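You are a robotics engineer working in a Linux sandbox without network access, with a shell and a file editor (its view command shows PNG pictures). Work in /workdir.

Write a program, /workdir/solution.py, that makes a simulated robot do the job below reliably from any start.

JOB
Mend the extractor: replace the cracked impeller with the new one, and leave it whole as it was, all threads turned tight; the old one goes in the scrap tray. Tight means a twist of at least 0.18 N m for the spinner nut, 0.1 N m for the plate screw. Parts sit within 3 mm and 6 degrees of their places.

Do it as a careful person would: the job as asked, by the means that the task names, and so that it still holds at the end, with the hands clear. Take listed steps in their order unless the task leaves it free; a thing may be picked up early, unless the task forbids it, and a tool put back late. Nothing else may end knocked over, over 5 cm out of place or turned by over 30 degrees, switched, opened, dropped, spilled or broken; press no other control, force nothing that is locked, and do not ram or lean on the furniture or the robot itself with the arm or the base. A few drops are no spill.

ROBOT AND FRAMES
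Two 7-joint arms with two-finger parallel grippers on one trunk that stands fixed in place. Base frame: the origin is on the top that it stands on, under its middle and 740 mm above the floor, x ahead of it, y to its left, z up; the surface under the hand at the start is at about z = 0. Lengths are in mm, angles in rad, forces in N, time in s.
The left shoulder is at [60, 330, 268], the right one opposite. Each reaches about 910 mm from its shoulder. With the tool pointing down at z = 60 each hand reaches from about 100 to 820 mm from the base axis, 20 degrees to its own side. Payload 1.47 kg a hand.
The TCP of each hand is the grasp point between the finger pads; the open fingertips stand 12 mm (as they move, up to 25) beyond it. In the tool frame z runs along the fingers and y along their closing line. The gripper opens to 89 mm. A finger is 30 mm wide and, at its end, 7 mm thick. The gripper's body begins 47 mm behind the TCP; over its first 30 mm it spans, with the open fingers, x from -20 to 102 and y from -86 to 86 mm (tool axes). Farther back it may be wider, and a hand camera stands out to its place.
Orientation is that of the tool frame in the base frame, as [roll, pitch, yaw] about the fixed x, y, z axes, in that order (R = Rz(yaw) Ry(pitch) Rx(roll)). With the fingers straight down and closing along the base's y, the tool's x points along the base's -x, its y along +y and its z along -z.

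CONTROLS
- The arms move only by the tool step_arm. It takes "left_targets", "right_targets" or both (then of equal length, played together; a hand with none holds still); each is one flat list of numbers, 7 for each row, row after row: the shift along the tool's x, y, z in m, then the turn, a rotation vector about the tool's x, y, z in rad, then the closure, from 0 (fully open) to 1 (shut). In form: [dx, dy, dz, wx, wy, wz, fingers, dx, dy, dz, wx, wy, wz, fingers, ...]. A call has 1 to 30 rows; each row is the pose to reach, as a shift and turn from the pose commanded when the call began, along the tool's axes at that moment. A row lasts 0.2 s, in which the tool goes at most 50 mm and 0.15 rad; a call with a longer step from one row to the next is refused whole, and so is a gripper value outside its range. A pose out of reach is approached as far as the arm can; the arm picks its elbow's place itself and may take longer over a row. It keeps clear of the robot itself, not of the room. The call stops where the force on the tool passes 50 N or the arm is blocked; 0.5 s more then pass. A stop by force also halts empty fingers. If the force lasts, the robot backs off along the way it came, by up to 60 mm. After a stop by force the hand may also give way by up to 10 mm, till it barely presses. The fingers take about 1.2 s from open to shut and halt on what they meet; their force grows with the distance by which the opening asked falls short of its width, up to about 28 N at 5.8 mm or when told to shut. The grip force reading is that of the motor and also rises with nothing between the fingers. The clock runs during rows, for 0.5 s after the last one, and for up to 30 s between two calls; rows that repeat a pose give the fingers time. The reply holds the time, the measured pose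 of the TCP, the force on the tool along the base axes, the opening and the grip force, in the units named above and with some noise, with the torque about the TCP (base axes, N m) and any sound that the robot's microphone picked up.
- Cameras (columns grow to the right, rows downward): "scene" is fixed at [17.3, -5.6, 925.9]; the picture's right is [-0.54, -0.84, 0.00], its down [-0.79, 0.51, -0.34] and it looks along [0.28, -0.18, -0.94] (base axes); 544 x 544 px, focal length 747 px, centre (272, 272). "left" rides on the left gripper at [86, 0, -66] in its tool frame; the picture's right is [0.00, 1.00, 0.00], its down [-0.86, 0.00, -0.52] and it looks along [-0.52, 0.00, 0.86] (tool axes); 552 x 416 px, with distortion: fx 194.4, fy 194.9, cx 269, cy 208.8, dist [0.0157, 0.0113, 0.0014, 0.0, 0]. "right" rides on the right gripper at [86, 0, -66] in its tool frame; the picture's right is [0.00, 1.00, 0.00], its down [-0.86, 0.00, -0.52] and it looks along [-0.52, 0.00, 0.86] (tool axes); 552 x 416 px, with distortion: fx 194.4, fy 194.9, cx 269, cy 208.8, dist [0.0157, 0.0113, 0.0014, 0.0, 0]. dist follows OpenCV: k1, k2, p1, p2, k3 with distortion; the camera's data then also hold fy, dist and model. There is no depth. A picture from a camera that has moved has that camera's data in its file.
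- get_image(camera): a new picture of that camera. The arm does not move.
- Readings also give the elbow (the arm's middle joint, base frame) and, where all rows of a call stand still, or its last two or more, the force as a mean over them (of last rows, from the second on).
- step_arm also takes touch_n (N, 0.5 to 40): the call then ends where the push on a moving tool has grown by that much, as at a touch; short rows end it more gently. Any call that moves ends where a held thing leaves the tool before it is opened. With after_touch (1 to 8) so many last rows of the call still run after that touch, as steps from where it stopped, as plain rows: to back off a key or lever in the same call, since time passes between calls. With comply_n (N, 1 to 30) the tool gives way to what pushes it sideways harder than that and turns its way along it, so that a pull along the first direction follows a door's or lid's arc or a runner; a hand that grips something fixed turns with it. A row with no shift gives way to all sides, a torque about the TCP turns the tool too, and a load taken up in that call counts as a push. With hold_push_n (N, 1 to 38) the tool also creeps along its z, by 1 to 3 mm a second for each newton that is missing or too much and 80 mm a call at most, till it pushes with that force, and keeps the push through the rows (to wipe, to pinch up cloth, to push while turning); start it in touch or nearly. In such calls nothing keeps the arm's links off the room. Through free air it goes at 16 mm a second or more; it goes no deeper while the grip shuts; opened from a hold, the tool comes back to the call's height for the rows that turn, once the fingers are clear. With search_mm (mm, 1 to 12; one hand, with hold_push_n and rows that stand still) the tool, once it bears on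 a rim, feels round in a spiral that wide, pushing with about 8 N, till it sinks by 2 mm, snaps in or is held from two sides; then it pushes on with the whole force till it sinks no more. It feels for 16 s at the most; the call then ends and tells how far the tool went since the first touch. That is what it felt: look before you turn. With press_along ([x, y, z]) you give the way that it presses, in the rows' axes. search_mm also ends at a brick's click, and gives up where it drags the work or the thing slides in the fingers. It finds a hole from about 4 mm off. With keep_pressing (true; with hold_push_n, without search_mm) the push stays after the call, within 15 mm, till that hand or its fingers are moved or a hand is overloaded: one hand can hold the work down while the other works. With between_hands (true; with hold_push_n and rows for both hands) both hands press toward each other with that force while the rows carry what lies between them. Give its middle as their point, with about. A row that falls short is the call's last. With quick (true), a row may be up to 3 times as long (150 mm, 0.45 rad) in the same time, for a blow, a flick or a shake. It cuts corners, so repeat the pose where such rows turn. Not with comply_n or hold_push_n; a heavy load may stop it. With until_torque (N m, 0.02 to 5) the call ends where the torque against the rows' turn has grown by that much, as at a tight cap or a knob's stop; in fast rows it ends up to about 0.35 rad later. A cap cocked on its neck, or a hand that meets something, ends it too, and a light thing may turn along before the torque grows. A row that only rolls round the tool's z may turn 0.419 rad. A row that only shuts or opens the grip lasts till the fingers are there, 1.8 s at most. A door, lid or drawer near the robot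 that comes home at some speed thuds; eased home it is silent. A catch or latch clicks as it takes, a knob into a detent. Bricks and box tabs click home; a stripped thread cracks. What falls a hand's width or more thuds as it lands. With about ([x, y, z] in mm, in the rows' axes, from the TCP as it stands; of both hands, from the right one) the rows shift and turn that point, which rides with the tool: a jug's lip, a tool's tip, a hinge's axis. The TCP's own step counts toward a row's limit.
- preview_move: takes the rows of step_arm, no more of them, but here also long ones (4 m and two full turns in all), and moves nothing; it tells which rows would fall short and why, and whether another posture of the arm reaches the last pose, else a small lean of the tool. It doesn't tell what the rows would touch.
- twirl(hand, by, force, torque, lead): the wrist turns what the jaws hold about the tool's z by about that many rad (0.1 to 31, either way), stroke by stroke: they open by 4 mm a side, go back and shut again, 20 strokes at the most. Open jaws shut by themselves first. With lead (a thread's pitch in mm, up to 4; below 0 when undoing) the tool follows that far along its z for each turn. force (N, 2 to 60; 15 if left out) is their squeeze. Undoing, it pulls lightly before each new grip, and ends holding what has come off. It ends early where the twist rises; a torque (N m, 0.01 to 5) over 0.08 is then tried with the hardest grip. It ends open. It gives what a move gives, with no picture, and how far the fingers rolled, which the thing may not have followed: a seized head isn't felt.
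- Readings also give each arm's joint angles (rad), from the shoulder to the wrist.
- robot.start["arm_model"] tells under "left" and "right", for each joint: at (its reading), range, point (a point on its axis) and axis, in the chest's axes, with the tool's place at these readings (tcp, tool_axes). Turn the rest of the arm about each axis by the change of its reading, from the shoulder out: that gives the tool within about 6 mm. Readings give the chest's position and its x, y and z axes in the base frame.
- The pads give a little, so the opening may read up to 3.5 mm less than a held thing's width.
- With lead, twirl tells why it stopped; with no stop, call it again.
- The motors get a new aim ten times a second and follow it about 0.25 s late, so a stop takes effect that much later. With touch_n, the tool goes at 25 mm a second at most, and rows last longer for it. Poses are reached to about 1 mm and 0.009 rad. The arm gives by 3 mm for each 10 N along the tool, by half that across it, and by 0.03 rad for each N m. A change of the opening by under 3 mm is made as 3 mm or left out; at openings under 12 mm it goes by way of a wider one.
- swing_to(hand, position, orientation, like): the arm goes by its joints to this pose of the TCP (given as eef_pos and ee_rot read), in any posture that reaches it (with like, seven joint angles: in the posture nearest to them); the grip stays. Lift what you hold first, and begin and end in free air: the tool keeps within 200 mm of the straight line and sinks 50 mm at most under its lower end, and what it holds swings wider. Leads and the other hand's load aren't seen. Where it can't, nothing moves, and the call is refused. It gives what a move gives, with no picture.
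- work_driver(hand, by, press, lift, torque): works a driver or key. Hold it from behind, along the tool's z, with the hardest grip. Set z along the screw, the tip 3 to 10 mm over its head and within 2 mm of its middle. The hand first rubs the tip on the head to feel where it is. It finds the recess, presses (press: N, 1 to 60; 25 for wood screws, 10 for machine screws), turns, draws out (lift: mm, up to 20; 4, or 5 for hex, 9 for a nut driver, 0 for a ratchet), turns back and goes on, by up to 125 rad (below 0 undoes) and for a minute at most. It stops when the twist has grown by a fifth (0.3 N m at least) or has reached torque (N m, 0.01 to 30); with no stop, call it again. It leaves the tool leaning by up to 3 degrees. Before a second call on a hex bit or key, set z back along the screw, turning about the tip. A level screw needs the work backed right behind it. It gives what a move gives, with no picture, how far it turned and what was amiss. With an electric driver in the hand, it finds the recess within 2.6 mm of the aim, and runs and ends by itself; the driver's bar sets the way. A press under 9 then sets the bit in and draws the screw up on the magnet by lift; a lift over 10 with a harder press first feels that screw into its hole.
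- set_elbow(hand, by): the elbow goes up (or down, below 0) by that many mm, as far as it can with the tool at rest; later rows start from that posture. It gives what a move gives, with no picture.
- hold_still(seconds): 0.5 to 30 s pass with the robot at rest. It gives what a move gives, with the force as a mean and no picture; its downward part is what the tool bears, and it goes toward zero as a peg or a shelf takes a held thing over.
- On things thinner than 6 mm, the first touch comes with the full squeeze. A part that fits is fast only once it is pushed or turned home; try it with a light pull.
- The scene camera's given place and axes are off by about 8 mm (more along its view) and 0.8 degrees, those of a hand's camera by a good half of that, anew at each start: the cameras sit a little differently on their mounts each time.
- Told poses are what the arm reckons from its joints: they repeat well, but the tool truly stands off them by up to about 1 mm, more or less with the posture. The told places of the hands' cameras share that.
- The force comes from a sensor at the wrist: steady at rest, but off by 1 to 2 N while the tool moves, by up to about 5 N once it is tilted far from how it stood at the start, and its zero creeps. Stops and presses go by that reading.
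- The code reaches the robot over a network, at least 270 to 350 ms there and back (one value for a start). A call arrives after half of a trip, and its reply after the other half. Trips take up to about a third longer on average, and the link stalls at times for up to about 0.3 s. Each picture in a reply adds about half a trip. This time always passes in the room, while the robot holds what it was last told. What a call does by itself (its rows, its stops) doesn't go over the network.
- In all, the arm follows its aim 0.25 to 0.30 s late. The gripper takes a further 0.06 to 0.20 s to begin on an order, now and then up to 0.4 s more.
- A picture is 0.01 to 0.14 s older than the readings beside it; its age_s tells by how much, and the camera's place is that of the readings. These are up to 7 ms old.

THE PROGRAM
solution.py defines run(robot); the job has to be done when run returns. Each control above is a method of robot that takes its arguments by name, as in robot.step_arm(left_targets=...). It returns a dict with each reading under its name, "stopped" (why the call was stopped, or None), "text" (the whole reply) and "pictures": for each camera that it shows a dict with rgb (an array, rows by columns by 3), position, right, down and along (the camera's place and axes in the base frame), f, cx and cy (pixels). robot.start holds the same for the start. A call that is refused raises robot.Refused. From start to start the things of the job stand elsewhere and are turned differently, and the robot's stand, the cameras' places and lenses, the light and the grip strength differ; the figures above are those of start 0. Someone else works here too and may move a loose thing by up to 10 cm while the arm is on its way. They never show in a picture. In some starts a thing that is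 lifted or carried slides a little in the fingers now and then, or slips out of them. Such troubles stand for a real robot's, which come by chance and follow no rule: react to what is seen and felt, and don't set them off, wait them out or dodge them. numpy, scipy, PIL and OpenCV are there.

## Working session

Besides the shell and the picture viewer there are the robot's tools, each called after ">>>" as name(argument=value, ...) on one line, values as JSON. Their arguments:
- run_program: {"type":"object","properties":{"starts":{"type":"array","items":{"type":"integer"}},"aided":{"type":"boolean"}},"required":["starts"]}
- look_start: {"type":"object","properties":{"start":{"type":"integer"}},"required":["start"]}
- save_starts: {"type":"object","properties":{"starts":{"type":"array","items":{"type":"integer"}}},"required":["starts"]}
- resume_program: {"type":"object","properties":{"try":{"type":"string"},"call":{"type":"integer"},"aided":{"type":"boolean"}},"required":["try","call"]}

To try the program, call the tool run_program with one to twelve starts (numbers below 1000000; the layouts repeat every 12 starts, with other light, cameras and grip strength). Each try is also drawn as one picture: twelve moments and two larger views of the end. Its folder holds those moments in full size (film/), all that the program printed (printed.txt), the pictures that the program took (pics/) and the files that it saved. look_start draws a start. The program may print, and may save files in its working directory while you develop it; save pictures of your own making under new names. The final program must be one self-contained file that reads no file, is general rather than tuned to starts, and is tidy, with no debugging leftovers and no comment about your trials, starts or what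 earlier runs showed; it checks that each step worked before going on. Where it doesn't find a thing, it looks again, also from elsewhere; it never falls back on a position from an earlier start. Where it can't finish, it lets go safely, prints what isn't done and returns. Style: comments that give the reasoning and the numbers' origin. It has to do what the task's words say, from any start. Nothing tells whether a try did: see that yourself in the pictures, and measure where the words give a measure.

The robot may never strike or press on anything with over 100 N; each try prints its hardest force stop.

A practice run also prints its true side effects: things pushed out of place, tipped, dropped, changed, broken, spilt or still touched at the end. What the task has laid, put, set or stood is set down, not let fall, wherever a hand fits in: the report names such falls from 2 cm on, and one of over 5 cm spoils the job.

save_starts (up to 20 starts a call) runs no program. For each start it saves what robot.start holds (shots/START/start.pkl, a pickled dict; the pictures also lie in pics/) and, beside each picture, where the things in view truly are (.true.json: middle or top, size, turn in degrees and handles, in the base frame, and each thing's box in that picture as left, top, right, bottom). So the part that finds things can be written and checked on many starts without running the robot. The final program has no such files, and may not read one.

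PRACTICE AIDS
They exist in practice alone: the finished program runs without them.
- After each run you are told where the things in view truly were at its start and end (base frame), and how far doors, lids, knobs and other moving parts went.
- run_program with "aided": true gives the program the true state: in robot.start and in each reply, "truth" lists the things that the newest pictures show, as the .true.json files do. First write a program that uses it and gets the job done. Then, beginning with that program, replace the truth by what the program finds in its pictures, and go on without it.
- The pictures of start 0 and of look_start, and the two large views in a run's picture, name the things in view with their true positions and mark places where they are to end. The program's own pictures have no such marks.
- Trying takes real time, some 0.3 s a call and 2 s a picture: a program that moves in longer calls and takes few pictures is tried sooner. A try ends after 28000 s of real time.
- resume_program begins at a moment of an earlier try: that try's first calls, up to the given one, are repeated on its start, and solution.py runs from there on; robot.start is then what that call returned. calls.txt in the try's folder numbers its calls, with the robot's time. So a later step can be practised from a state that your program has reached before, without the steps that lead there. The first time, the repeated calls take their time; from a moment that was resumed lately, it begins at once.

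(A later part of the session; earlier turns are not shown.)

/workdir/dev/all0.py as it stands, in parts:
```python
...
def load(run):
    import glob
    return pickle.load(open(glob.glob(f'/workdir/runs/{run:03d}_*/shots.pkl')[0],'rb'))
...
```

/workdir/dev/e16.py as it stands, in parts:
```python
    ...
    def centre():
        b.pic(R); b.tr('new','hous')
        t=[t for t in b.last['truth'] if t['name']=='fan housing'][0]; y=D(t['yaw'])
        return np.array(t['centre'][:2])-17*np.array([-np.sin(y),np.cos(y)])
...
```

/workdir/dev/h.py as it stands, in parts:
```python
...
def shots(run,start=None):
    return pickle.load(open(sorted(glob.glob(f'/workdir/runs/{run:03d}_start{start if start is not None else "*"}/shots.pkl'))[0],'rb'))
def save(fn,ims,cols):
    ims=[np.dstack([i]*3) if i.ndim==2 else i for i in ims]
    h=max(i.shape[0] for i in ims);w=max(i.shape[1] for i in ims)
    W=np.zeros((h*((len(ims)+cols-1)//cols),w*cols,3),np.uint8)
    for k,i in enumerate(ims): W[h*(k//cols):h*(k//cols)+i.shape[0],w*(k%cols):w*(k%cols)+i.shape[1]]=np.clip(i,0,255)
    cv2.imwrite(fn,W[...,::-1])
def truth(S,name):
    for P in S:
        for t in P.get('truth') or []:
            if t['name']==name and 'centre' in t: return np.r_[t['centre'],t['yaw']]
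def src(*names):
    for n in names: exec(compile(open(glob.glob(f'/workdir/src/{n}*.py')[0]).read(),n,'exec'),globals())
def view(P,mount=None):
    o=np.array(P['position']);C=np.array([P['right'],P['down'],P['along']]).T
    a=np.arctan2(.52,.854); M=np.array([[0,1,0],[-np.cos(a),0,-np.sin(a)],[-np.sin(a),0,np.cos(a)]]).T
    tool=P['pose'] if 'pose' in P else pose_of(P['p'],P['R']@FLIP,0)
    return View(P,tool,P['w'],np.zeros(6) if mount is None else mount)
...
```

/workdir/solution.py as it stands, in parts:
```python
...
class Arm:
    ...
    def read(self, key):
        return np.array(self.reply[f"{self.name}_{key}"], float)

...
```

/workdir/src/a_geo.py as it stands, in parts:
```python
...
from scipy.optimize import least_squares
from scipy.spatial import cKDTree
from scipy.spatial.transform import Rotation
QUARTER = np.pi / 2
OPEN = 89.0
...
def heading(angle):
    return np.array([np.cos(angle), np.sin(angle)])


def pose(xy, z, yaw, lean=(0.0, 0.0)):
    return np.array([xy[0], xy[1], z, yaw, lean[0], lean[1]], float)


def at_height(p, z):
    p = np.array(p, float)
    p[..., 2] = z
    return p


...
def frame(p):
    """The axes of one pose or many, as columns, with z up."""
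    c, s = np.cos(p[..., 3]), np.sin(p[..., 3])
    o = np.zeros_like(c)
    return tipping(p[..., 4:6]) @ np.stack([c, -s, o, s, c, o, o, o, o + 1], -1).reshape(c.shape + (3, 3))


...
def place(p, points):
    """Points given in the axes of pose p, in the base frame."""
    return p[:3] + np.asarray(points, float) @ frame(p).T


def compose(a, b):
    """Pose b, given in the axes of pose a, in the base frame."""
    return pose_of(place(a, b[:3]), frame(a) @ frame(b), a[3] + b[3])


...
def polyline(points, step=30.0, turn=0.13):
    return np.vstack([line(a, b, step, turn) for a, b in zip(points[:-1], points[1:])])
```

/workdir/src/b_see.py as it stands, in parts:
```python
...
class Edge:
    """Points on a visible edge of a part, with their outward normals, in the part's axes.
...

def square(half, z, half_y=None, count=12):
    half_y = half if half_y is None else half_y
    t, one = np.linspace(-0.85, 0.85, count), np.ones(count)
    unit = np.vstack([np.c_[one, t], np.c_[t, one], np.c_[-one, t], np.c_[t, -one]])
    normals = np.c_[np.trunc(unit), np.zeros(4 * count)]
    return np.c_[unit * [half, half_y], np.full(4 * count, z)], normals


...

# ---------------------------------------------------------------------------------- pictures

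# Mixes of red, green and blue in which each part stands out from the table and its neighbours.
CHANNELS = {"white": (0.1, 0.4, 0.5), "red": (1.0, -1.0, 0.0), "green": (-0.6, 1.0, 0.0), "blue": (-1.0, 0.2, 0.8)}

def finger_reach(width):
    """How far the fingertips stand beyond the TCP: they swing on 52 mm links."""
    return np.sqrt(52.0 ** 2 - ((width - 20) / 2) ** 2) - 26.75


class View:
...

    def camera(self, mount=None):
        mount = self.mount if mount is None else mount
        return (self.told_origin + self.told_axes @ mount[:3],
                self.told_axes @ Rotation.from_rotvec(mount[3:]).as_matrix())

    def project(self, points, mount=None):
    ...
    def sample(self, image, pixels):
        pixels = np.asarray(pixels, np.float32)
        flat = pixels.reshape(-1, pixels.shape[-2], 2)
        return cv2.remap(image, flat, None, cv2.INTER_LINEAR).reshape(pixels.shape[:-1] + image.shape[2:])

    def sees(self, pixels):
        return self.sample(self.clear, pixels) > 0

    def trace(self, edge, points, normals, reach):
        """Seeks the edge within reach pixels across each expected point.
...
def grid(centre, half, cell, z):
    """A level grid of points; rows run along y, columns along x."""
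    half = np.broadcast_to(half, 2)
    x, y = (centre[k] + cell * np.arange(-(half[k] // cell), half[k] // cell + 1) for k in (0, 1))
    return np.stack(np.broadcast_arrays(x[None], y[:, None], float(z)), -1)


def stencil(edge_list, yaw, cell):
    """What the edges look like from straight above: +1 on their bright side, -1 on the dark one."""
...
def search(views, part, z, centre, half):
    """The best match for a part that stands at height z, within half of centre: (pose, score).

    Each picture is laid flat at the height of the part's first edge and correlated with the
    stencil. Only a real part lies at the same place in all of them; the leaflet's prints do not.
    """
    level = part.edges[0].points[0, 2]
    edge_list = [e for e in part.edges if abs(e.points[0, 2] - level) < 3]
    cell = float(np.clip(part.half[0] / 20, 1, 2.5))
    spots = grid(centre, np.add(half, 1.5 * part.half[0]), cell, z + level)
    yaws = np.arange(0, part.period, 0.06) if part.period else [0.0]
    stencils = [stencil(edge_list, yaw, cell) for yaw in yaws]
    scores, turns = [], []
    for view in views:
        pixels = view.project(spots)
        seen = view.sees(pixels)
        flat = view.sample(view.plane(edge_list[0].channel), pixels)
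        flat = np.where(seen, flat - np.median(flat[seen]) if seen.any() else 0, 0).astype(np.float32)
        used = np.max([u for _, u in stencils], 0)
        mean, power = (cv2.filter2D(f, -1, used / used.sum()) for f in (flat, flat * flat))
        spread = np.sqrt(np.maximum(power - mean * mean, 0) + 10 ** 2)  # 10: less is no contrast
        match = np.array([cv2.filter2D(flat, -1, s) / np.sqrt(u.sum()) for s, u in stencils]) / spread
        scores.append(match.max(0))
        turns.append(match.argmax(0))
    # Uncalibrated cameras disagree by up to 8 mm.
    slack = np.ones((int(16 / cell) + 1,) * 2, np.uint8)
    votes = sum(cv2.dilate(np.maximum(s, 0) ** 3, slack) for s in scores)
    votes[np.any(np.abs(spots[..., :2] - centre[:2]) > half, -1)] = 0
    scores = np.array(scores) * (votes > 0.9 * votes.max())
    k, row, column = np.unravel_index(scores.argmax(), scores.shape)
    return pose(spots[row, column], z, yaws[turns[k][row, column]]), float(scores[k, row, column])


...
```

View /workdir/v1.png

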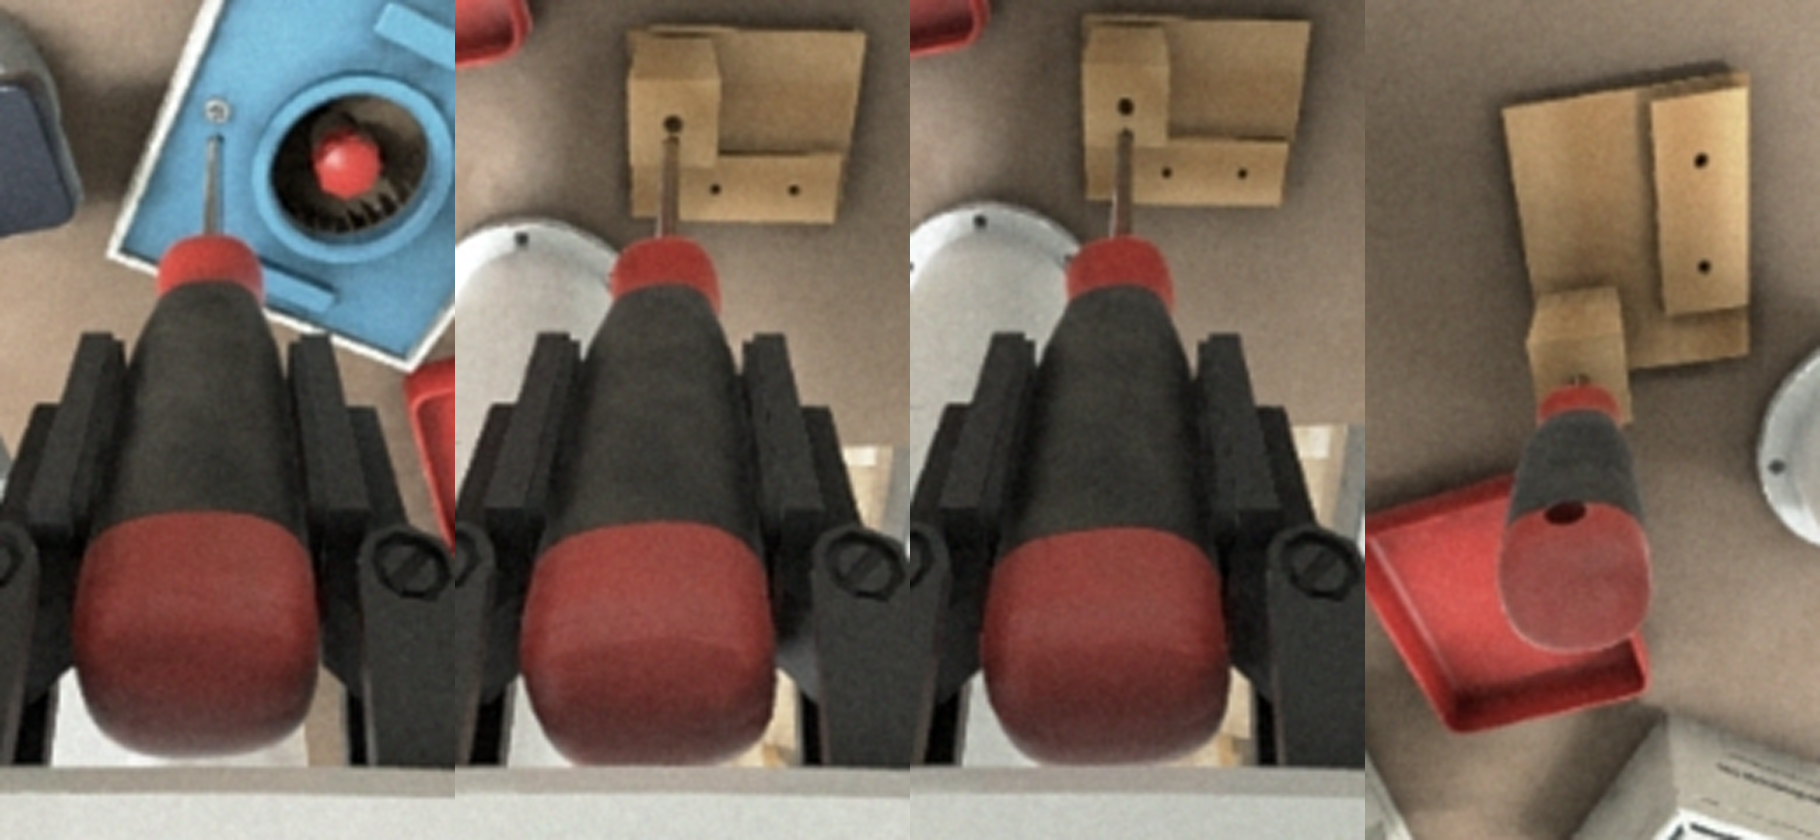

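```bash
cd /workdir; cat >> dev/h.py <<'E'
def unproject(v,uv):
    K=np.array([[v.focal[0],0,v.centre[0]],[0,v.focal[1],v.centre[1]],[0,0,1]]); o,C=v.camera()
    xy=cv2.undistortPoints(np.array(uv,float).reshape(-1,1,2),K,v.dist).reshape(-1,2); d=np.c_[xy,np.ones(len(xy))]@C.T
    return o,d
def onplane(v,uv,p,axis,val):
    o,d=unproject(v,uv); F=frame(p); o=(o-p[:3])@F; d=d@F
    return o+d*((val-o[axis])/d[:,axis])[:,None]
def flat(v,p,z,half,cell):
    G=grid((0,0),half,cell,z); return v.sample(v.rgb,v.project(place(p,G)))[::-1]
E
cat > t.py <<'E'
exec(open('dev/h.py').read()); src('a','b','c')
m=np.load('m6r.npy'); print(m)
P=shots(16)[0]; v=view(P,m); d=compose(v.tool,pose((0,0),-172,0))
c=lambda x,y:((x+.5)/3.5-.5+205,(y+.5)/3.5-.5+130)
for name,uv,x in (('capb',c(200,512),16),('collar top',c(210,282),10),('collar bot',c(210,237),9),('tip',c(215,135),0),('cap far',c(200,757),-10)): print(name,onplane(v,[uv],d,0,x))
for name,uv in (('cap',[c(75,640),c(320,640)]),('capb',[c(85,560),c(310,560)]),('collar',[c(158,275),c(263,275)])): print(name,onplane(v,uv,d,0,0))
ims=[]
st=pose((198.4,-417.4),0,np.radians(-93))
for r,i in ((18,0),(27,5),(6,14),(6,15)):
    v=view(shots(r)[i],m)
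    for z in (0,10,85):
        im=flat(v,st,z,100,.5).copy(); im[::40,::4]=255; im[::4,::40]=255; ims.append(im)
save('v1.png',ims,3)
E
python t.py
```

```text
[ 3.15  6.97 -5.31  0.01  0.   -0.01]
capb [[ 16.    -0.74 189.58]]
collar top [[ 10.    -0.57 125.33]]
collar bot [[  9.    -0.1  103.03]]
tip [[0.   0.19 3.66]]
cap far [[-10.    -0.91 204.13]]
cap [[  0.    14.96 195.78]
 [  0.   -15.85 195.66]]
capb [[  0.    15.79 184.31]
 [  0.   -15.83 184.17]]
collar [[  0.    12.41 105.6 ]
 [  0.   -12.87 105.33]]
```

View /workdir/v1.png

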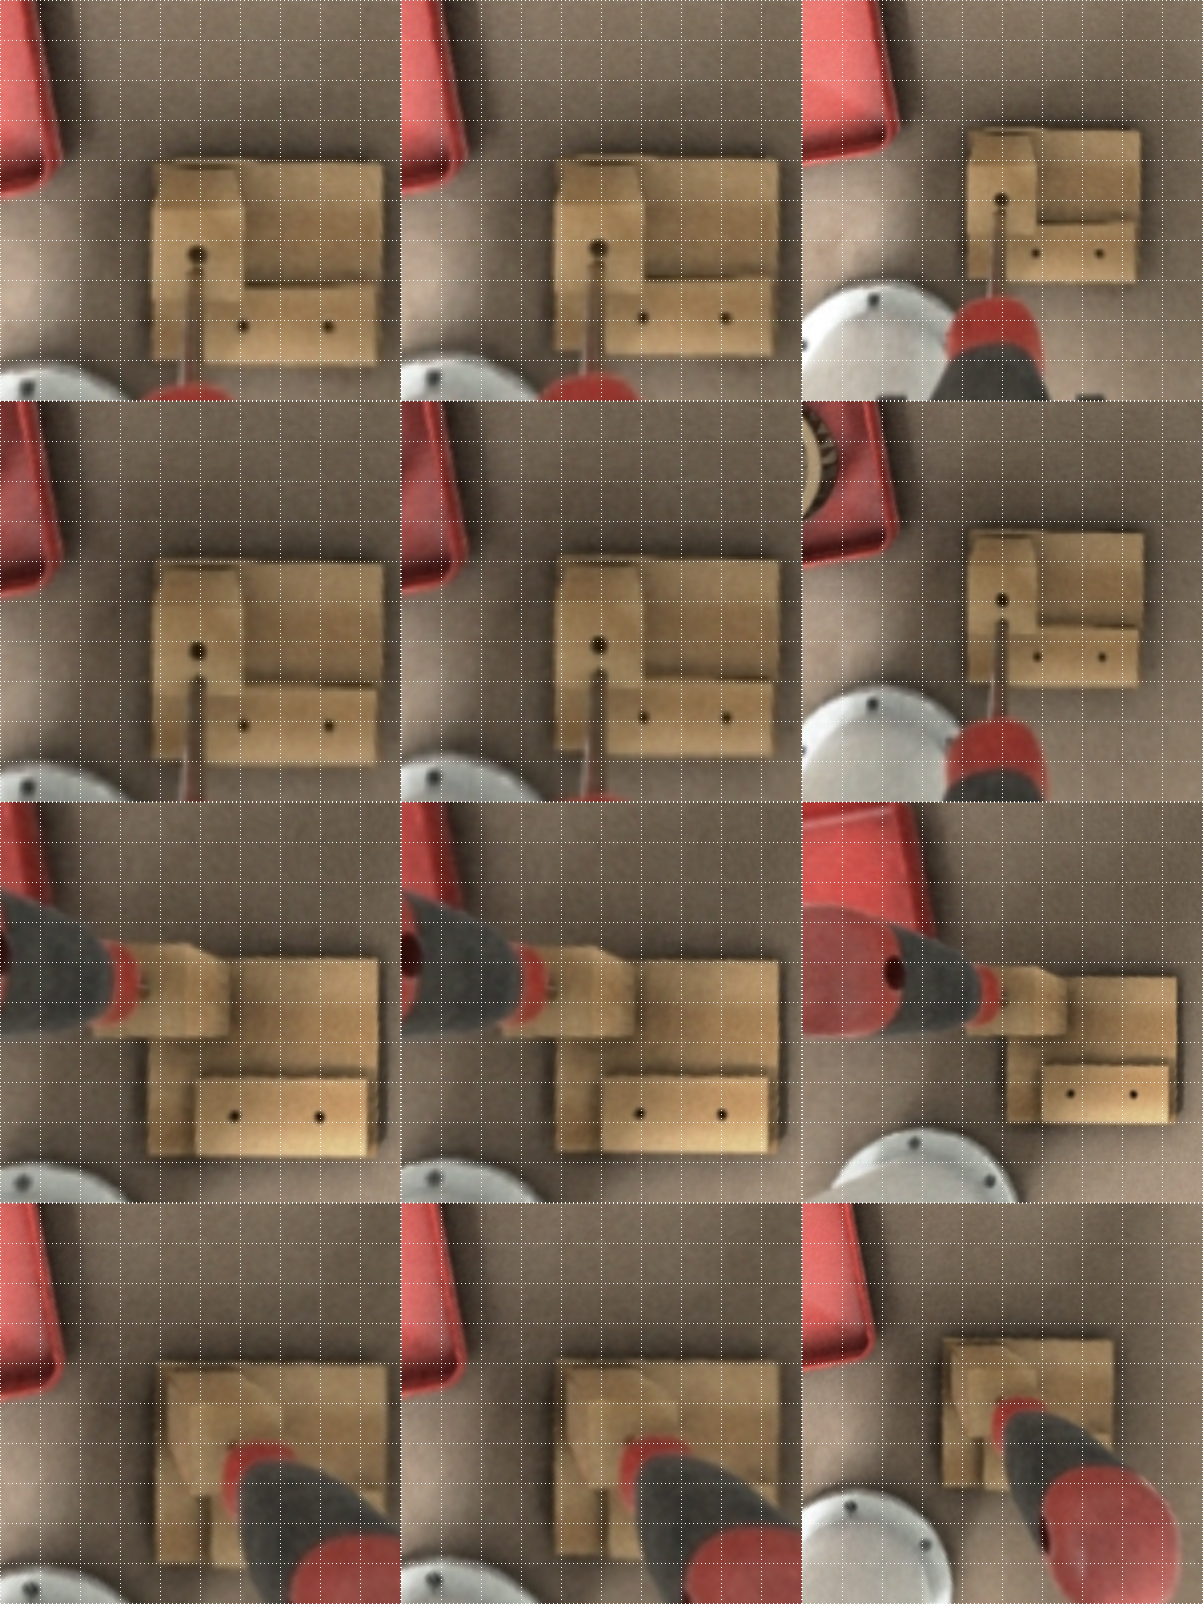

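```bash
cd /workdir; python - <<'E'
s=open('src/b_see.py').read()
a=s.index('def square('); b=s.index('# ---------------------------------------------------------------------------------- pictures')
s=s[:a]+'''def square(half, z, count=12):
    t, one = np.linspace(-0.85, 0.85, count), np.ones(count)
    unit = np.vstack([np.c_[one, t], np.c_[t, one], np.c_[-one, t], np.c_[t, -one]])
    return np.c_[unit * half, np.full(4 * count, z)], np.c_[np.trunc(unit), np.zeros(4 * count)]


def ring(radius, z, centre=(0.0, 0.0), count=36):
    normals = np.c_[heading(np.arange(count) * 2 * np.pi / count).T, np.zeros(count)]
    return normals * radius + [centre[0], centre[1], z], normals


def mirrored(points, normal):
    """These points and their mirror images across the x axis, all with one normal."""
    points, normals = np.array(points, float), np.tile(np.array(normal, float), (len(points), 1))
    return np.vstack([points, points * [1, -1, 1]]), np.vstack([normals, normals * [1, -1, 1]])


class Part:
    """A thing's shape and, once it is known, its pose.

    half, height: the box around it, with more boxes (x, y, half x, half y, top) in extra;
    period: the turn after which its edges look the same (0: round);
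    grip: height of the TCP over its underside, its width there, and the opening to come in with.
    """

    def __init__(self, name, half, height, period, edges, grip=(0, 0, 0), extra=()):
        self.name, self.half, self.height = name, np.broadcast_to(half, 2), height
        self.period, self.edges = period, edges
        self.grip_height, self.grip_width, self.opening = grip
        self.boxes = [(0, 0, *self.half, height), *extra]
        outline = square(self.half, 0, 8)[0] if period else ring(self.half[0], 0, count=12)[0]
        corners = [(x, y, 0) for x in (-self.half[0], self.half[0]) for y in (-self.half[1], self.half[1])]
        self.outline = np.vstack([outline, corners]) if period else outline
        self.pose = None


'''+s[b:]
s=s.replace('''CHANNELS = {"white": (0.1, 0.4, 0.5), "red": (1.0, -1.0, 0.0), "green": (-0.6, 1.0, 0.0), "blue": (-1.0, 0.2, 0.8)}''',
'''CHANNELS = {"white": (0.1, 0.4, 0.5), "dark": (-0.4, -0.4, -0.2), "red": (1.0, -1.0, 0.0),
            "green": (-0.6, 1.0, 0.0), "blue": (-1.0, 0.2, 0.8), "wood": (-0.1, 1.1, -1.0)}''')
s=s.replace('''    def camera(self''','''    def hide(self, points):
        """Leaves out what lies behind the hull of these points."""
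        hull = cv2.convexHull(self.project(points).astype(np.int32))
        cv2.fillConvexPoly(self.clear, hull, 0)
        cv2.polylines(self.clear, [hull], True, 0, 11)

    def camera(self''')
a=s.index('    # Uncalibrated cameras disagree'); 
s=s[:a]+'''    # Uncalibrated cameras are off by up to 12 mm each.
    slack = np.ones((2 * int(12 / cell) + 1,) * 2, np.uint8)
    scores = np.array(scores) * np.all(np.abs(spots[..., :2] - centre[:2]) <= half, -1)
    votes = sum(cv2.dilate(np.maximum(s, 0) ** 3, slack) for s in scores)
    scores *= cv2.dilate(np.uint8(votes >= votes.max()), slack)
    k, row, column = np.unravel_index(scores.argmax(), scores.shape)
    return pose(spots[row, column], z, yaws[turns[k][row, column]]), float(scores[k, row, column])


# How far each of a pose's six numbers may be off before a fit (0: it is taken as known).
STANDING = np.array([20, 20, 0, 0.3, 0, 0])
ANY_HEIGHT = np.array([20, 20, 20, 0.3, 0, 0])
MOUNTING = np.array([5, 5, 5, 0.01, 0.01, 0.01])  # as far as the cameras are said to be off


def fit(views, part, guess, doubt=STANDING, reach=6.0, calibrate=False):
    """Fits the part's edges to the pictures: (pose, share of the points in view that agree).

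    doubt is given in the guess's own axes, reach in pixels. With calibrate, the mounting error
    of the camera that took the pictures is fitted too, and stored.
    """
    doubt = np.r_[doubt * [1, 1, 1, part.period > 0, 1, 1], MOUNTING * calibrate]
    free = doubt > 0
    now = np.r_[np.zeros(6), views[0].mount]
    axes = frame(guess)

    def misses(values):
        trial = now.copy()
        trial[free] = values
        return np.concatenate([
            np.sum((view.project(guess[:3] + place(trial, points) @ axes.T, trial[6:] if calibrate else None)
                    - found) * across, 1) for view, points, found, across in matches])

    for pixels in (reach, max(0.6 * reach, 3), 3, 2.5):
        at, matches, in_view = compose(guess, now[:6]), [], 0
        for view in views:
            eye = (view.camera()[0] - at[:3]) @ frame(at)
            rows = []
            for edge in part.edges:
                points = edge.points
                if edge.foot is not None:
                    outside = np.sum((eye - points) * edge.normals, 1) > 0
                    points = np.where(outside[:, None], edge.foot, points)
                found, across, visible, good = view.trace(edge, place(at, points), edge.normals @ frame(at).T, pixels)
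                rows.append((points[good], found[good], across[good]))
                in_view += visible.sum()
            matches.append((view, *map(np.vstack, zip(*rows))))
        if sum(len(m[1]) for m in matches) < 8:
            return guess.copy(), 0.0
        now[free] = least_squares(lambda v: np.r_[misses(v), v / doubt[free]], now[free], loss="cauchy",
                                  f_scale=pixels / 6, x_scale=doubt[free], max_nfev=15).x
        if calibrate:
            views[0].mount[:] = now[6:]
    return compose(guess, now[:6]), float(np.sum(np.abs(misses(now[free])) < 1.2) / in_view)


'''
s=s.replace("    stencils = [stencil(edge_list, yaw, cell) for yaw in yaws]\n","    stencils = [stencil(edge_list, yaw, cell) for yaw in yaws]\n    used = np.max([u for _, u in stencils], 0)\n").replace("        used = np.max([u for _, u in stencils], 0)\n        mean","        mean")
s=s.replace("cell = float(np.clip(part.half[0] / 20, 1, 2.5))","cell = float(np.clip(part.half[0] / 18, 1, 2.5 if len(edge_list) > 1 or part.edges[0].width else 4))")
open('src/b_see.py','w').write(s)
E
cat > src/c_parts.py <<'E'
# Measures of the extractor and its driver, taken from close pictures and by touch.
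# Heights are those of a part's underside over the table when it is in its place.
IMPELLER_Z, NUT_Z, PLATE_Z, GRILLE_Z, DRIVER_Z, TRAY_FLOOR = 12.0, 42.0, 52.0, 57.7, 12.0, 4.0
PLATE_TOP, SHAFT_TOP, RIM, SPOUT_TOP, POST_TOP = 56.0, 54.0, 62.0, 52.0, 85.0
SPOUT = (22.0, 97.0, 35.0, 17.0, SPOUT_TOP)  # on the housing's +y side
SCREWS = ((61.2, 0.0), (-61.2, 0.0))
SCREW_TOP, SCREW_RECESS, SCREW_PITCH, SCREW_TURNS = 60.0, 3.0, 1.0, 6.0  # top: of a tight screw's head
NUT_PITCH, NUT_TURNS = 1.25, 6.4
BORE = (-33.0, 27.5)  # the driver's place in its stand


def make_parts():
    louvres = [Edge(square(half, 15.8), "white", 6.0) for half in (63.05, 51.7, 40.3, 29.1)]
    # The driver's edges are those of its red cap and collar, on the flat (+x) that faces the camera.
    handle = [Edge(mirrored([(15.6, y, 189.4) for y in (5.5, 7, 8.5)], (1, 0, 0)), "red"),
              Edge(mirrored([(10.3, y, 125.2) for y in (1, 3, 5)], (-1, 0, 0)), "red"),
              Edge(mirrored([(9.0, y, 103.0) for y in (1, 2.5, 4)], (1, 0, 0)), "red"),
              Edge(mirrored([(x, 14.8, 197.0) for x in (2, 5, 8)], (0, 1, 0)), "red"),
              Edge(mirrored([(3.0, 11.9, z) for z in (108, 112)], (0, 1, 0)), "red")]
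    return [
        Part("housing", 80, RIM, QUARTER, [Edge(square(78, RIM, 20), "white", 4.0)], extra=[SPOUT]),
        Part("grille", 80, 32, QUARTER, louvres + [Edge(square(21, 31, 6), "white")], (43, 42, 62)),
        Part("plate", 75.5, 15, QUARTER, [Edge(square(75.5, 4, 20), "blue", foot=square(75.5, 0, 20))],
             (20.5, 82, OPEN)),
        Part("nut", 14, 20, 0, [Edge(ring(13, 17), "red", foot=ring(14, 0))], (30, 27.6, 44)),
        Part("old impeller", 44, 34, 0, [Edge(ring(39.75, 34), "white", 8.5)], (38, 23.3, 38)),
        Part("new impeller", 44, 34, 0, [Edge(ring(39.75, 34), "green", 8.5)], (38, 23.3, 38)),
        Part("tray", (75, 65), 30, np.pi, [Edge(square((75, 65), 30), "red", foot=square((72, 62), 0))]),
        Part("stand", (55, 47.5), 32, np.pi, [Edge(square((55, 47.5), 12), "wood", foot=square((55, 47.5), 0))],
             extra=[(*BORE, 18, 18, POST_TOP)]),
        Part("driver", 17, 205, QUARTER, handle, (172, 29.6, 55)),
    ]


E
cat > src/d_room.py <<'E'
# ---------------------------------------------------------------------------------- the room

MAP = grid((160, 0), (500, 760), 5, 0)  # all of the table that a hand can reach
EASEL = (210.0, 193.0, 265.0)  # the leaflet's easel: half width, depth, height


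def table_map(views):
    """Which cells of MAP show bare table, and which were seen at all.

    The table's colour is the commonest one ahead of the robot. Ratios of colours stay the same
    in shadow, and tell it from the floor's lighter wood, the stand and everything white.
    """
    ahead = (MAP[..., 0] > 100) & (MAP[..., 0] < 340) & (np.abs(MAP[..., 1]) < 450)
    bare, seen = np.zeros(MAP.shape[:2]), np.zeros(MAP.shape[:2])
    for view in views:
        pixels = view.project(MAP)
        visible = view.sees(pixels)
        log = np.log(view.sample(cv2.GaussianBlur(view.rgb, (0, 0), 1.2), pixels) + 5)
        colour = np.stack([log[..., 0] - log[..., 1], log[..., 1] - log[..., 2], log[..., 1]], -1)
        off = colour - np.median(colour[visible & ahead], 0)
        bare += visible & np.all(np.abs(off - [0.01, 0.01, -0.3]) < [0.055, 0.08, 0.75], -1)
        seen += visible
    table = ndimage.binary_opening(bare >= np.maximum(0.3 * seen, 1), np.ones((4, 4)))
    labels, _ = ndimage.label(table)
    return np.isin(labels, labels[ahead & table]), seen > 0


def find_easel(table, seen):
    """The middle of the easel's front foot, with yaw pointing to its back, and the match's score.

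    In the table map it is the one straight-edged blank of its width with table on three sides.
    """
    signs = np.where(table, -1, 1).astype(np.float32) * seen
    spots = grid((0, 0), 260, 5, 0)
    best = (0.0, None)
    for yaw in np.arange(0, 2 * np.pi, 0.04):
        x, y = np.moveaxis(np.abs((spots @ frame(pose((0, 0), 0, yaw)))[..., :2] - [40, 0]), -1, 0)
        inside = (x < 40) & (y < EASEL[0])
        front = ~inside & (y < EASEL[0]) & (x < 70) & (spots[..., :2] @ heading(yaw) < 0)
        ends = (x < 40) & (y >= EASEL[0]) & (y < EASEL[0] + 40)
        shape = inside / inside.sum() - 0.6 * front / front.sum() - 0.4 * ends / ends.sum()
        match = cv2.filter2D(signs, -1, shape.astype(np.float32) / 2, borderType=cv2.BORDER_CONSTANT)
        cell = np.unravel_index(match.argmax(), match.shape)
        if match[cell] > best[0]:
            best = (float(match[cell]), pose(MAP[cell], 0, yaw))
    return best[1], best[0]


def hand_balls(width):
    """Balls (x, y, height over the TCP, radius) that fill the hand, its camera and the wrist."""
    side, tip = width / 2, 15 - finger_reach(width)
    return np.array([(0, s * y, z, r) for s in (-1, 1) for y, z, r in
                     ((side, tip, 15), (side + 8, 22, 16), (side + 22, 47, 22), (34, 85, 32))]
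                    + [(0, 0, 78, 42), (0, 0, 125, 48), (0, 0, 175, 48), (0, 0, 235, 52),
                       (86, 0, 70, 22), (60, 0, 108, 18)], float)


def arm_balls(arm, poses, width):
    """Centres (pose, ball, xyz) and radii of balls on the hand and the forearm, and the arm's slack.

    The slack is how far each pose lies inside the arm's range, in mm or the like. The wrist
    stands 247 over the TCP and 76 toward the shoulder; upper arm and forearm are 298 and 351
    long, and the elbow's stop keeps the wrist 100 from the shoulder.
    """
    axes, hand = frame(poses), hand_balls(width)
    up = axes[..., 2]
    wrist = poses[:, :3] + 247 * up
    out = (wrist - arm.shoulder) * [1, 1, 0]
    radius = np.linalg.norm(out, axis=1)
    out /= radius[:, None] + 1e-9
    azimuth = np.arctan2(out[:, 1], out[:, 0])
    wrist -= 76 * (out - np.sum(out * up, 1, keepdims=True) * up)
    offset = wrist - arm.shoulder
    span = np.linalg.norm(offset, axis=1)
    rise = (np.arctan2(offset[:, 2], np.sum(offset * out, 1))
            + np.arccos(np.clip((298 ** 2 + span ** 2 - 351 ** 2) / (2 * 298 * span), -1, 1)))
    elbow = arm.shoulder + 298 * (np.cos(rise)[:, None] * out + np.sin(rise)[:, None] * [0, 0, 1])
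    forearm = wrist[:, None] + np.linspace(0, 1, 5)[:, None] * (elbow - wrist)[:, None]
    centres = np.concatenate([poses[:, None, :3] + hand[:, :3] @ axes.transpose(0, 2, 1), forearm], 1)
    twist = np.abs(poses[:, 3] - azimuth)
    slack = np.min([640 - span, span - 98, radius - 90, 100 * (3.3 - twist), 100 * (2.7 - np.abs(azimuth))], 0)
    return centres, np.r_[hand[:, 3], np.full(5, 58.0)], slack


def rod_distance(points, a, b):
    a, along = np.array(a, float), np.subtract(b, a)
    t = np.clip((points - a) @ along / (along @ along), 0, 1)
    return np.linalg.norm(points - a - t[..., None] * along, axis=-1)


class Room:
    """Everything that a hand or its load must keep clear of."""

    def __init__(self, arms, parts):
        self.arms, self.parts = arms, parts
        self.easel = self.table = None
        self.sides = (-np.inf, np.inf)

    def distance(self, points, near=None):
        """From points to the nearest fixture or part, but for held parts and those stacked at near."""
        gaps = []
        boxes = [(pose((0, 0), 0, 0), (-22, 0, 84, 45, 112))]  # the foot and plate of the robot's mast
        for part in self.parts:
            held = any(arm.load is part for arm in self.arms)
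            if part.pose is not None and not held and (near is None or np.hypot(*(part.pose - near[:6])[:2]) > 30):
                boxes += [(part.pose, box) for box in part.boxes]
        for at, (x, y, half_x, half_y, top) in boxes:
            flat = points[..., :2] - at[:2]
            out = np.stack([np.abs(flat @ heading(at[3]) - x) - half_x,
                            np.abs(flat @ heading(at[3] + QUARTER) - y) - half_y, points[..., 2] - at[2] - top])
            gaps.append(np.linalg.norm(np.maximum(out, 0), axis=0) + np.minimum(out.max(0), 0))
        if self.easel is not None:
            half, depth, height = EASEL
            flat = points[..., :2] - self.easel[:2]
            back, aside = flat @ heading(self.easel[3]), flat @ heading(self.easel[3] + QUARTER)
            over = (points[..., 2] * depth - back * height) / np.hypot(depth, height)
            gaps.append(np.max([np.abs(aside) - half, over, -back, points[..., 2] - height], 0) - 5)
        gaps.append(rod_distance(points, (0, 0, 100), (-150, 0, 800)) - 24)  # the mast's pole
        gaps += [rod_distance(points, arm.shoulder * [1, 1, 0], arm.shoulder + [0, 0, 20]) - 66 for arm in self.arms]
        gaps += [points[..., 1] - self.sides[0], self.sides[1] - points[..., 1]]  # a wall may stand there
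        return np.min(gaps, 0)

    def clearance(self, arm, poses, width, near=None, other_at=None, with_load=False):
        """How much room the arm has in each pose; other_at is where the other arm will then be."""
        poses = np.atleast_2d(poses)
        centres, radii, slack = arm_balls(arm, poses, width)
        if with_load and arm.load is not None:
            outline = place(arm.held, arm.load.outline)
            centres = np.concatenate([poses[:, None, :3] + outline @ frame(poses).transpose(0, 2, 1), centres], 1)
            radii = np.r_[np.zeros(len(outline)), radii]
        other = arm.other
        theirs, sizes, _ = arm_balls(other, (other.aim if other_at is None else other_at)[None], other.opening)
        between = cdist(centres.reshape(-1, 3), theirs[0]) - sizes
        gaps = np.minimum(self.distance(centres, near), between.min(1).reshape(centres.shape[:2])) - radii
        return np.minimum(gaps.min(1), slack)

    def routes(self, arm, goal, width):
        """Clear ways to the goal as lists of corners, the quickest first; low ones for a load."""
        start = arm.aim
        margin = min(12.0, self.clearance(arm, [start, goal], width, with_load=True).min() - 1)
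        top = max(start[2], goal[2])
        levels = [top] + [z for z in np.arange(100, 420, 40.0) if z > top + 10]
        ways = [[start, goal], [start, at_height(start, goal[2]), goal], [start, at_height(goal, start[2]), goal]]
        widest = max(abs(start[1]), abs(goal[1]), 330)
        for z in levels:
            ends = at_height(start, z), at_height(goal, z)
            ways.append([start, *ends, goal])
            for x in (150, 230, 310, 390):
                for y in np.arange(-480.0, 481, 80):
                    if abs(y) <= widest:
                        for yaw in ((start[3] + goal[3]) / 2, arm.azimuth((x, y))):
                            ways.append([start, ends[0], pose((x, y), z, yaw), ends[1], goal])

        def cost(way):
            steps = np.diff(way, axis=0)
            rows = np.maximum(np.linalg.norm(steps[:, :3], axis=1) / 40, np.linalg.norm(steps[:, 3:], axis=1) / 0.14)
            return np.sum(rows + 1.5 * (rows > 0)) + (way[1][2] / 15 if arm.load is not None and len(way) > 3 else 0)

        for way in sorted(ways, key=cost):
            if self.clearance(arm, way, width, with_load=True).min() >= margin:
                if self.clearance(arm, polyline(way, 15, 0.15), width, with_load=True).min() >= margin:
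                    yield way

    def free_spots(self, arm, part, near):
        """Places on bare table for the part, within easy reach of the arm, nearest to near first."""
        size = np.linalg.norm(part.outline, axis=1).max()
        room = ndimage.distance_transform_edt(np.pad(self.table, 1))[1:-1, 1:-1][::4, ::4] * 5
        spots = MAP[::4, ::4]
        room = np.minimum(room, self.distance(spots))
        reach = np.linalg.norm(spots[..., :2] - arm.shoulder[:2], axis=-1)
        spots = spots[(room > max(size + 10, 60)) & (reach > 220) & (reach < 620) & (spots[..., 0] > 80)]
        return spots[np.argsort(np.linalg.norm(spots[:, :2] - near[:2], axis=1))]


E
sed -i 's/^from scipy.spatial import cKDTree/from scipy.spatial import cKDTree\nfrom scipy.spatial.distance import cdist/' src/a_geo.py
cat > t.py <<'E'
exec(open('dev/h.py').read()); src('a','b','c','d')
PT={p.name:p for p in make_parts()}
ims=[];im2=[]
for s in range(12,24):
    S=shots(32,s); V=[view(P) for P in S if abs(P['p'][1])<400]
    t=time.process_time(); tb,seen=table_map(V); e,sc=find_easel(tb,seen); t=time.process_time()-t
    T=truth(S,'fan leaflet')
    print(s,'easel',e[:4],np.degrees(e[3]),sc,T, None if T is None else T[:2]-96.5*heading(np.radians(T[3]+90)),'t %.2f'%t, 'sides',MAP[tb][:,1].min(),MAP[tb][:,1].max())
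    im=np.dstack([tb*200,seen*90,tb*200]).astype(np.uint8)
    q=(place(e,[(0,-210,0),(0,210,0),(193,210,0),(193,-210,0)])[:,:2]-MAP[0,0,:2])/5
    cv2.polylines(im,[q.astype(np.int32)],True,(255,255,0))
    ims.append(im.transpose(1,0,2)[::-1,::-1])
    t=time.process_time(); p,sc=search(V,PT['stand'],0,np.array([180,0]),np.array([240,580])); t=time.process_time()-t
    print('   stand',p[:2],np.degrees(p[3]).round(),sc,truth(S,'screwdriver stand'),t)
    st=pickle.load(open(f'shots/{s}/start.pkl','rb'))
    if s in(12,14,21,22):
      for cam in ('scene',):
        P=st['pictures'][cam]; o=np.array(P['position']);C=np.array([P['right'],P['down'],P['along']]).T
        c=(place(e,[(0,-210,0),(0,210,0),(193,210,0),(193,210,265),(0,210,0),(193,210,265),(193,-210,265)])-o)@C; uv=c[:,:2]/c[:,2:]*P['f']+[P['cx'],P['cy']]
        im=P['rgb'].copy(); cv2.polylines(im,[uv.astype(np.int32)],True,(255,0,255)); im2.append(im)
save('v1.png',ims,4); save('v2.png',im2,4)
E
python t.py
```

```text
12 easel [ 420.   -150.      0.      6.24] 357.5256641616337 0.8572190403938293 [ 525. -156.  133.  -93.] [ 428.63 -150.95] t 0.51 sides -760.0 580.0
   stand [186.11  24.44] 45.0 0.4266447424888611 [  53. -524.   43. -121.] 0.8810138089999999
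13 easel [400.   -75.     0.     0.24] 13.750987083139757 0.8733406066894531 [492. -60. 133. -77.] [397.97 -81.71] t 0.48 sides -760.0 580.0
   stand [183.06 128.33] 65.0 0.40837958455085754 [ 111. -503.   43.  -85.] 0.83282408
14 easel [370.    25.     0.     6.24] 357.5256641616337 0.9541954398155212 [460.  15. 133. -94.] [363.74  21.73] t 0.49 sides -760.0 660.0
   stand [158.61  85.56] 62.0 0.44570040702819824 [  87. -457.   43.  -89.] 0.8628815520000002
15 easel [ 400.   -290.      0.      0.16] 9.167324722093172 0.831250011920929 [ 496. -272.  133.  -79.] [ 401.27 -290.41] t 0.53 sides -760.0 575.0
   stand [210.56  61.11] 45.0 0.47724539041519165 [  51. -499.   43.  -61.] 0.8669518840000006
16 easel [-150.   -210.      0.      1.52] 87.08958485988514 0.6663121581077576 None None t 0.49 sides -695.0 700.0
   stand [296.11 378.89] 120.0 0.511188268661499 [299. 389.  43. 122.] 0.8755519170000001
17 easel [ 385.  -140.     0.     6.2] 355.2338329811104 0.8628036379814148 [ 483. -150.  133.  -94.] [ 386.74 -143.27] t 0.49 sides -760.0 660.0
   stand [115.83 134.44] 52.0 0.4279499053955078 [ 172. -467.   43.  -84.] 0.8273338079999997
18 easel [ 395. -145.    0.    0.] 0.0 0.9350000023841858 [ 495. -136.  133.  -89.] [ 398.51 -137.68] t 0.49 sides -760.0 670.0
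   stand [204.44 244.44] 120.0 0.3846994936466217 [ 169. -449.   43.  -93.] 0.8698119939999991
19 easel [390.   50.    0.    6.2] 355.2338329811104 0.9513041377067566 [486.  38. 133. -94.] [389.74  44.73] t 0.49 sides -580.0 760.0
   stand [  60.83 -152.78] 38.0 0.3916776478290558 [  55. -147.   43.  -52.] 0.8224416760000004
20 easel [ 395.   -165.      0.      6.24] 357.5256641616337 0.9123164415359497 [ 504. -170.  133.  -93.] [ 407.63 -164.95] t 0.53 sides -760.0 575.0
   stand [277.78  91.67] 86.0 0.42497438192367554 [  23. -541.   43.  -79.] 0.8904453320000005
21 easel [380.   110.     0.     6.12] 350.6501706200638 0.9077380895614624 [472. 102. 133. -99.] [376.69 117.1 ] t 0.53 sides -580.0 760.0
   stand [ 112.78 -140.56] 89.0 0.4708973169326782 [ 105. -134.   43.  -92.] 0.8219782360000014
22 easel [ 340.   -255.      0.      0.08] 4.583662361046586 0.8212537169456482 [ 437. -250.  133.  -85.] [ 340.87 -258.41] t 0.47 sides -760.0 625.0
   stand [121.94   0.  ] 45.0 0.4521293640136719 [  43. -494.   43.  -90.] 0.8347986499999998
23 easel [ 400.   -130.      0.      0.12] 6.875493541569878 0.9107887148857117 [ 497. -119.  133.  -84.] [ 401.03 -129.09] t 0.49 sides -760.0 585.0
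   stand [167.78   6.11] 65.0 0.4746403694152832 [  98. -518.   43.  -82.] 0.7859998929999996
```

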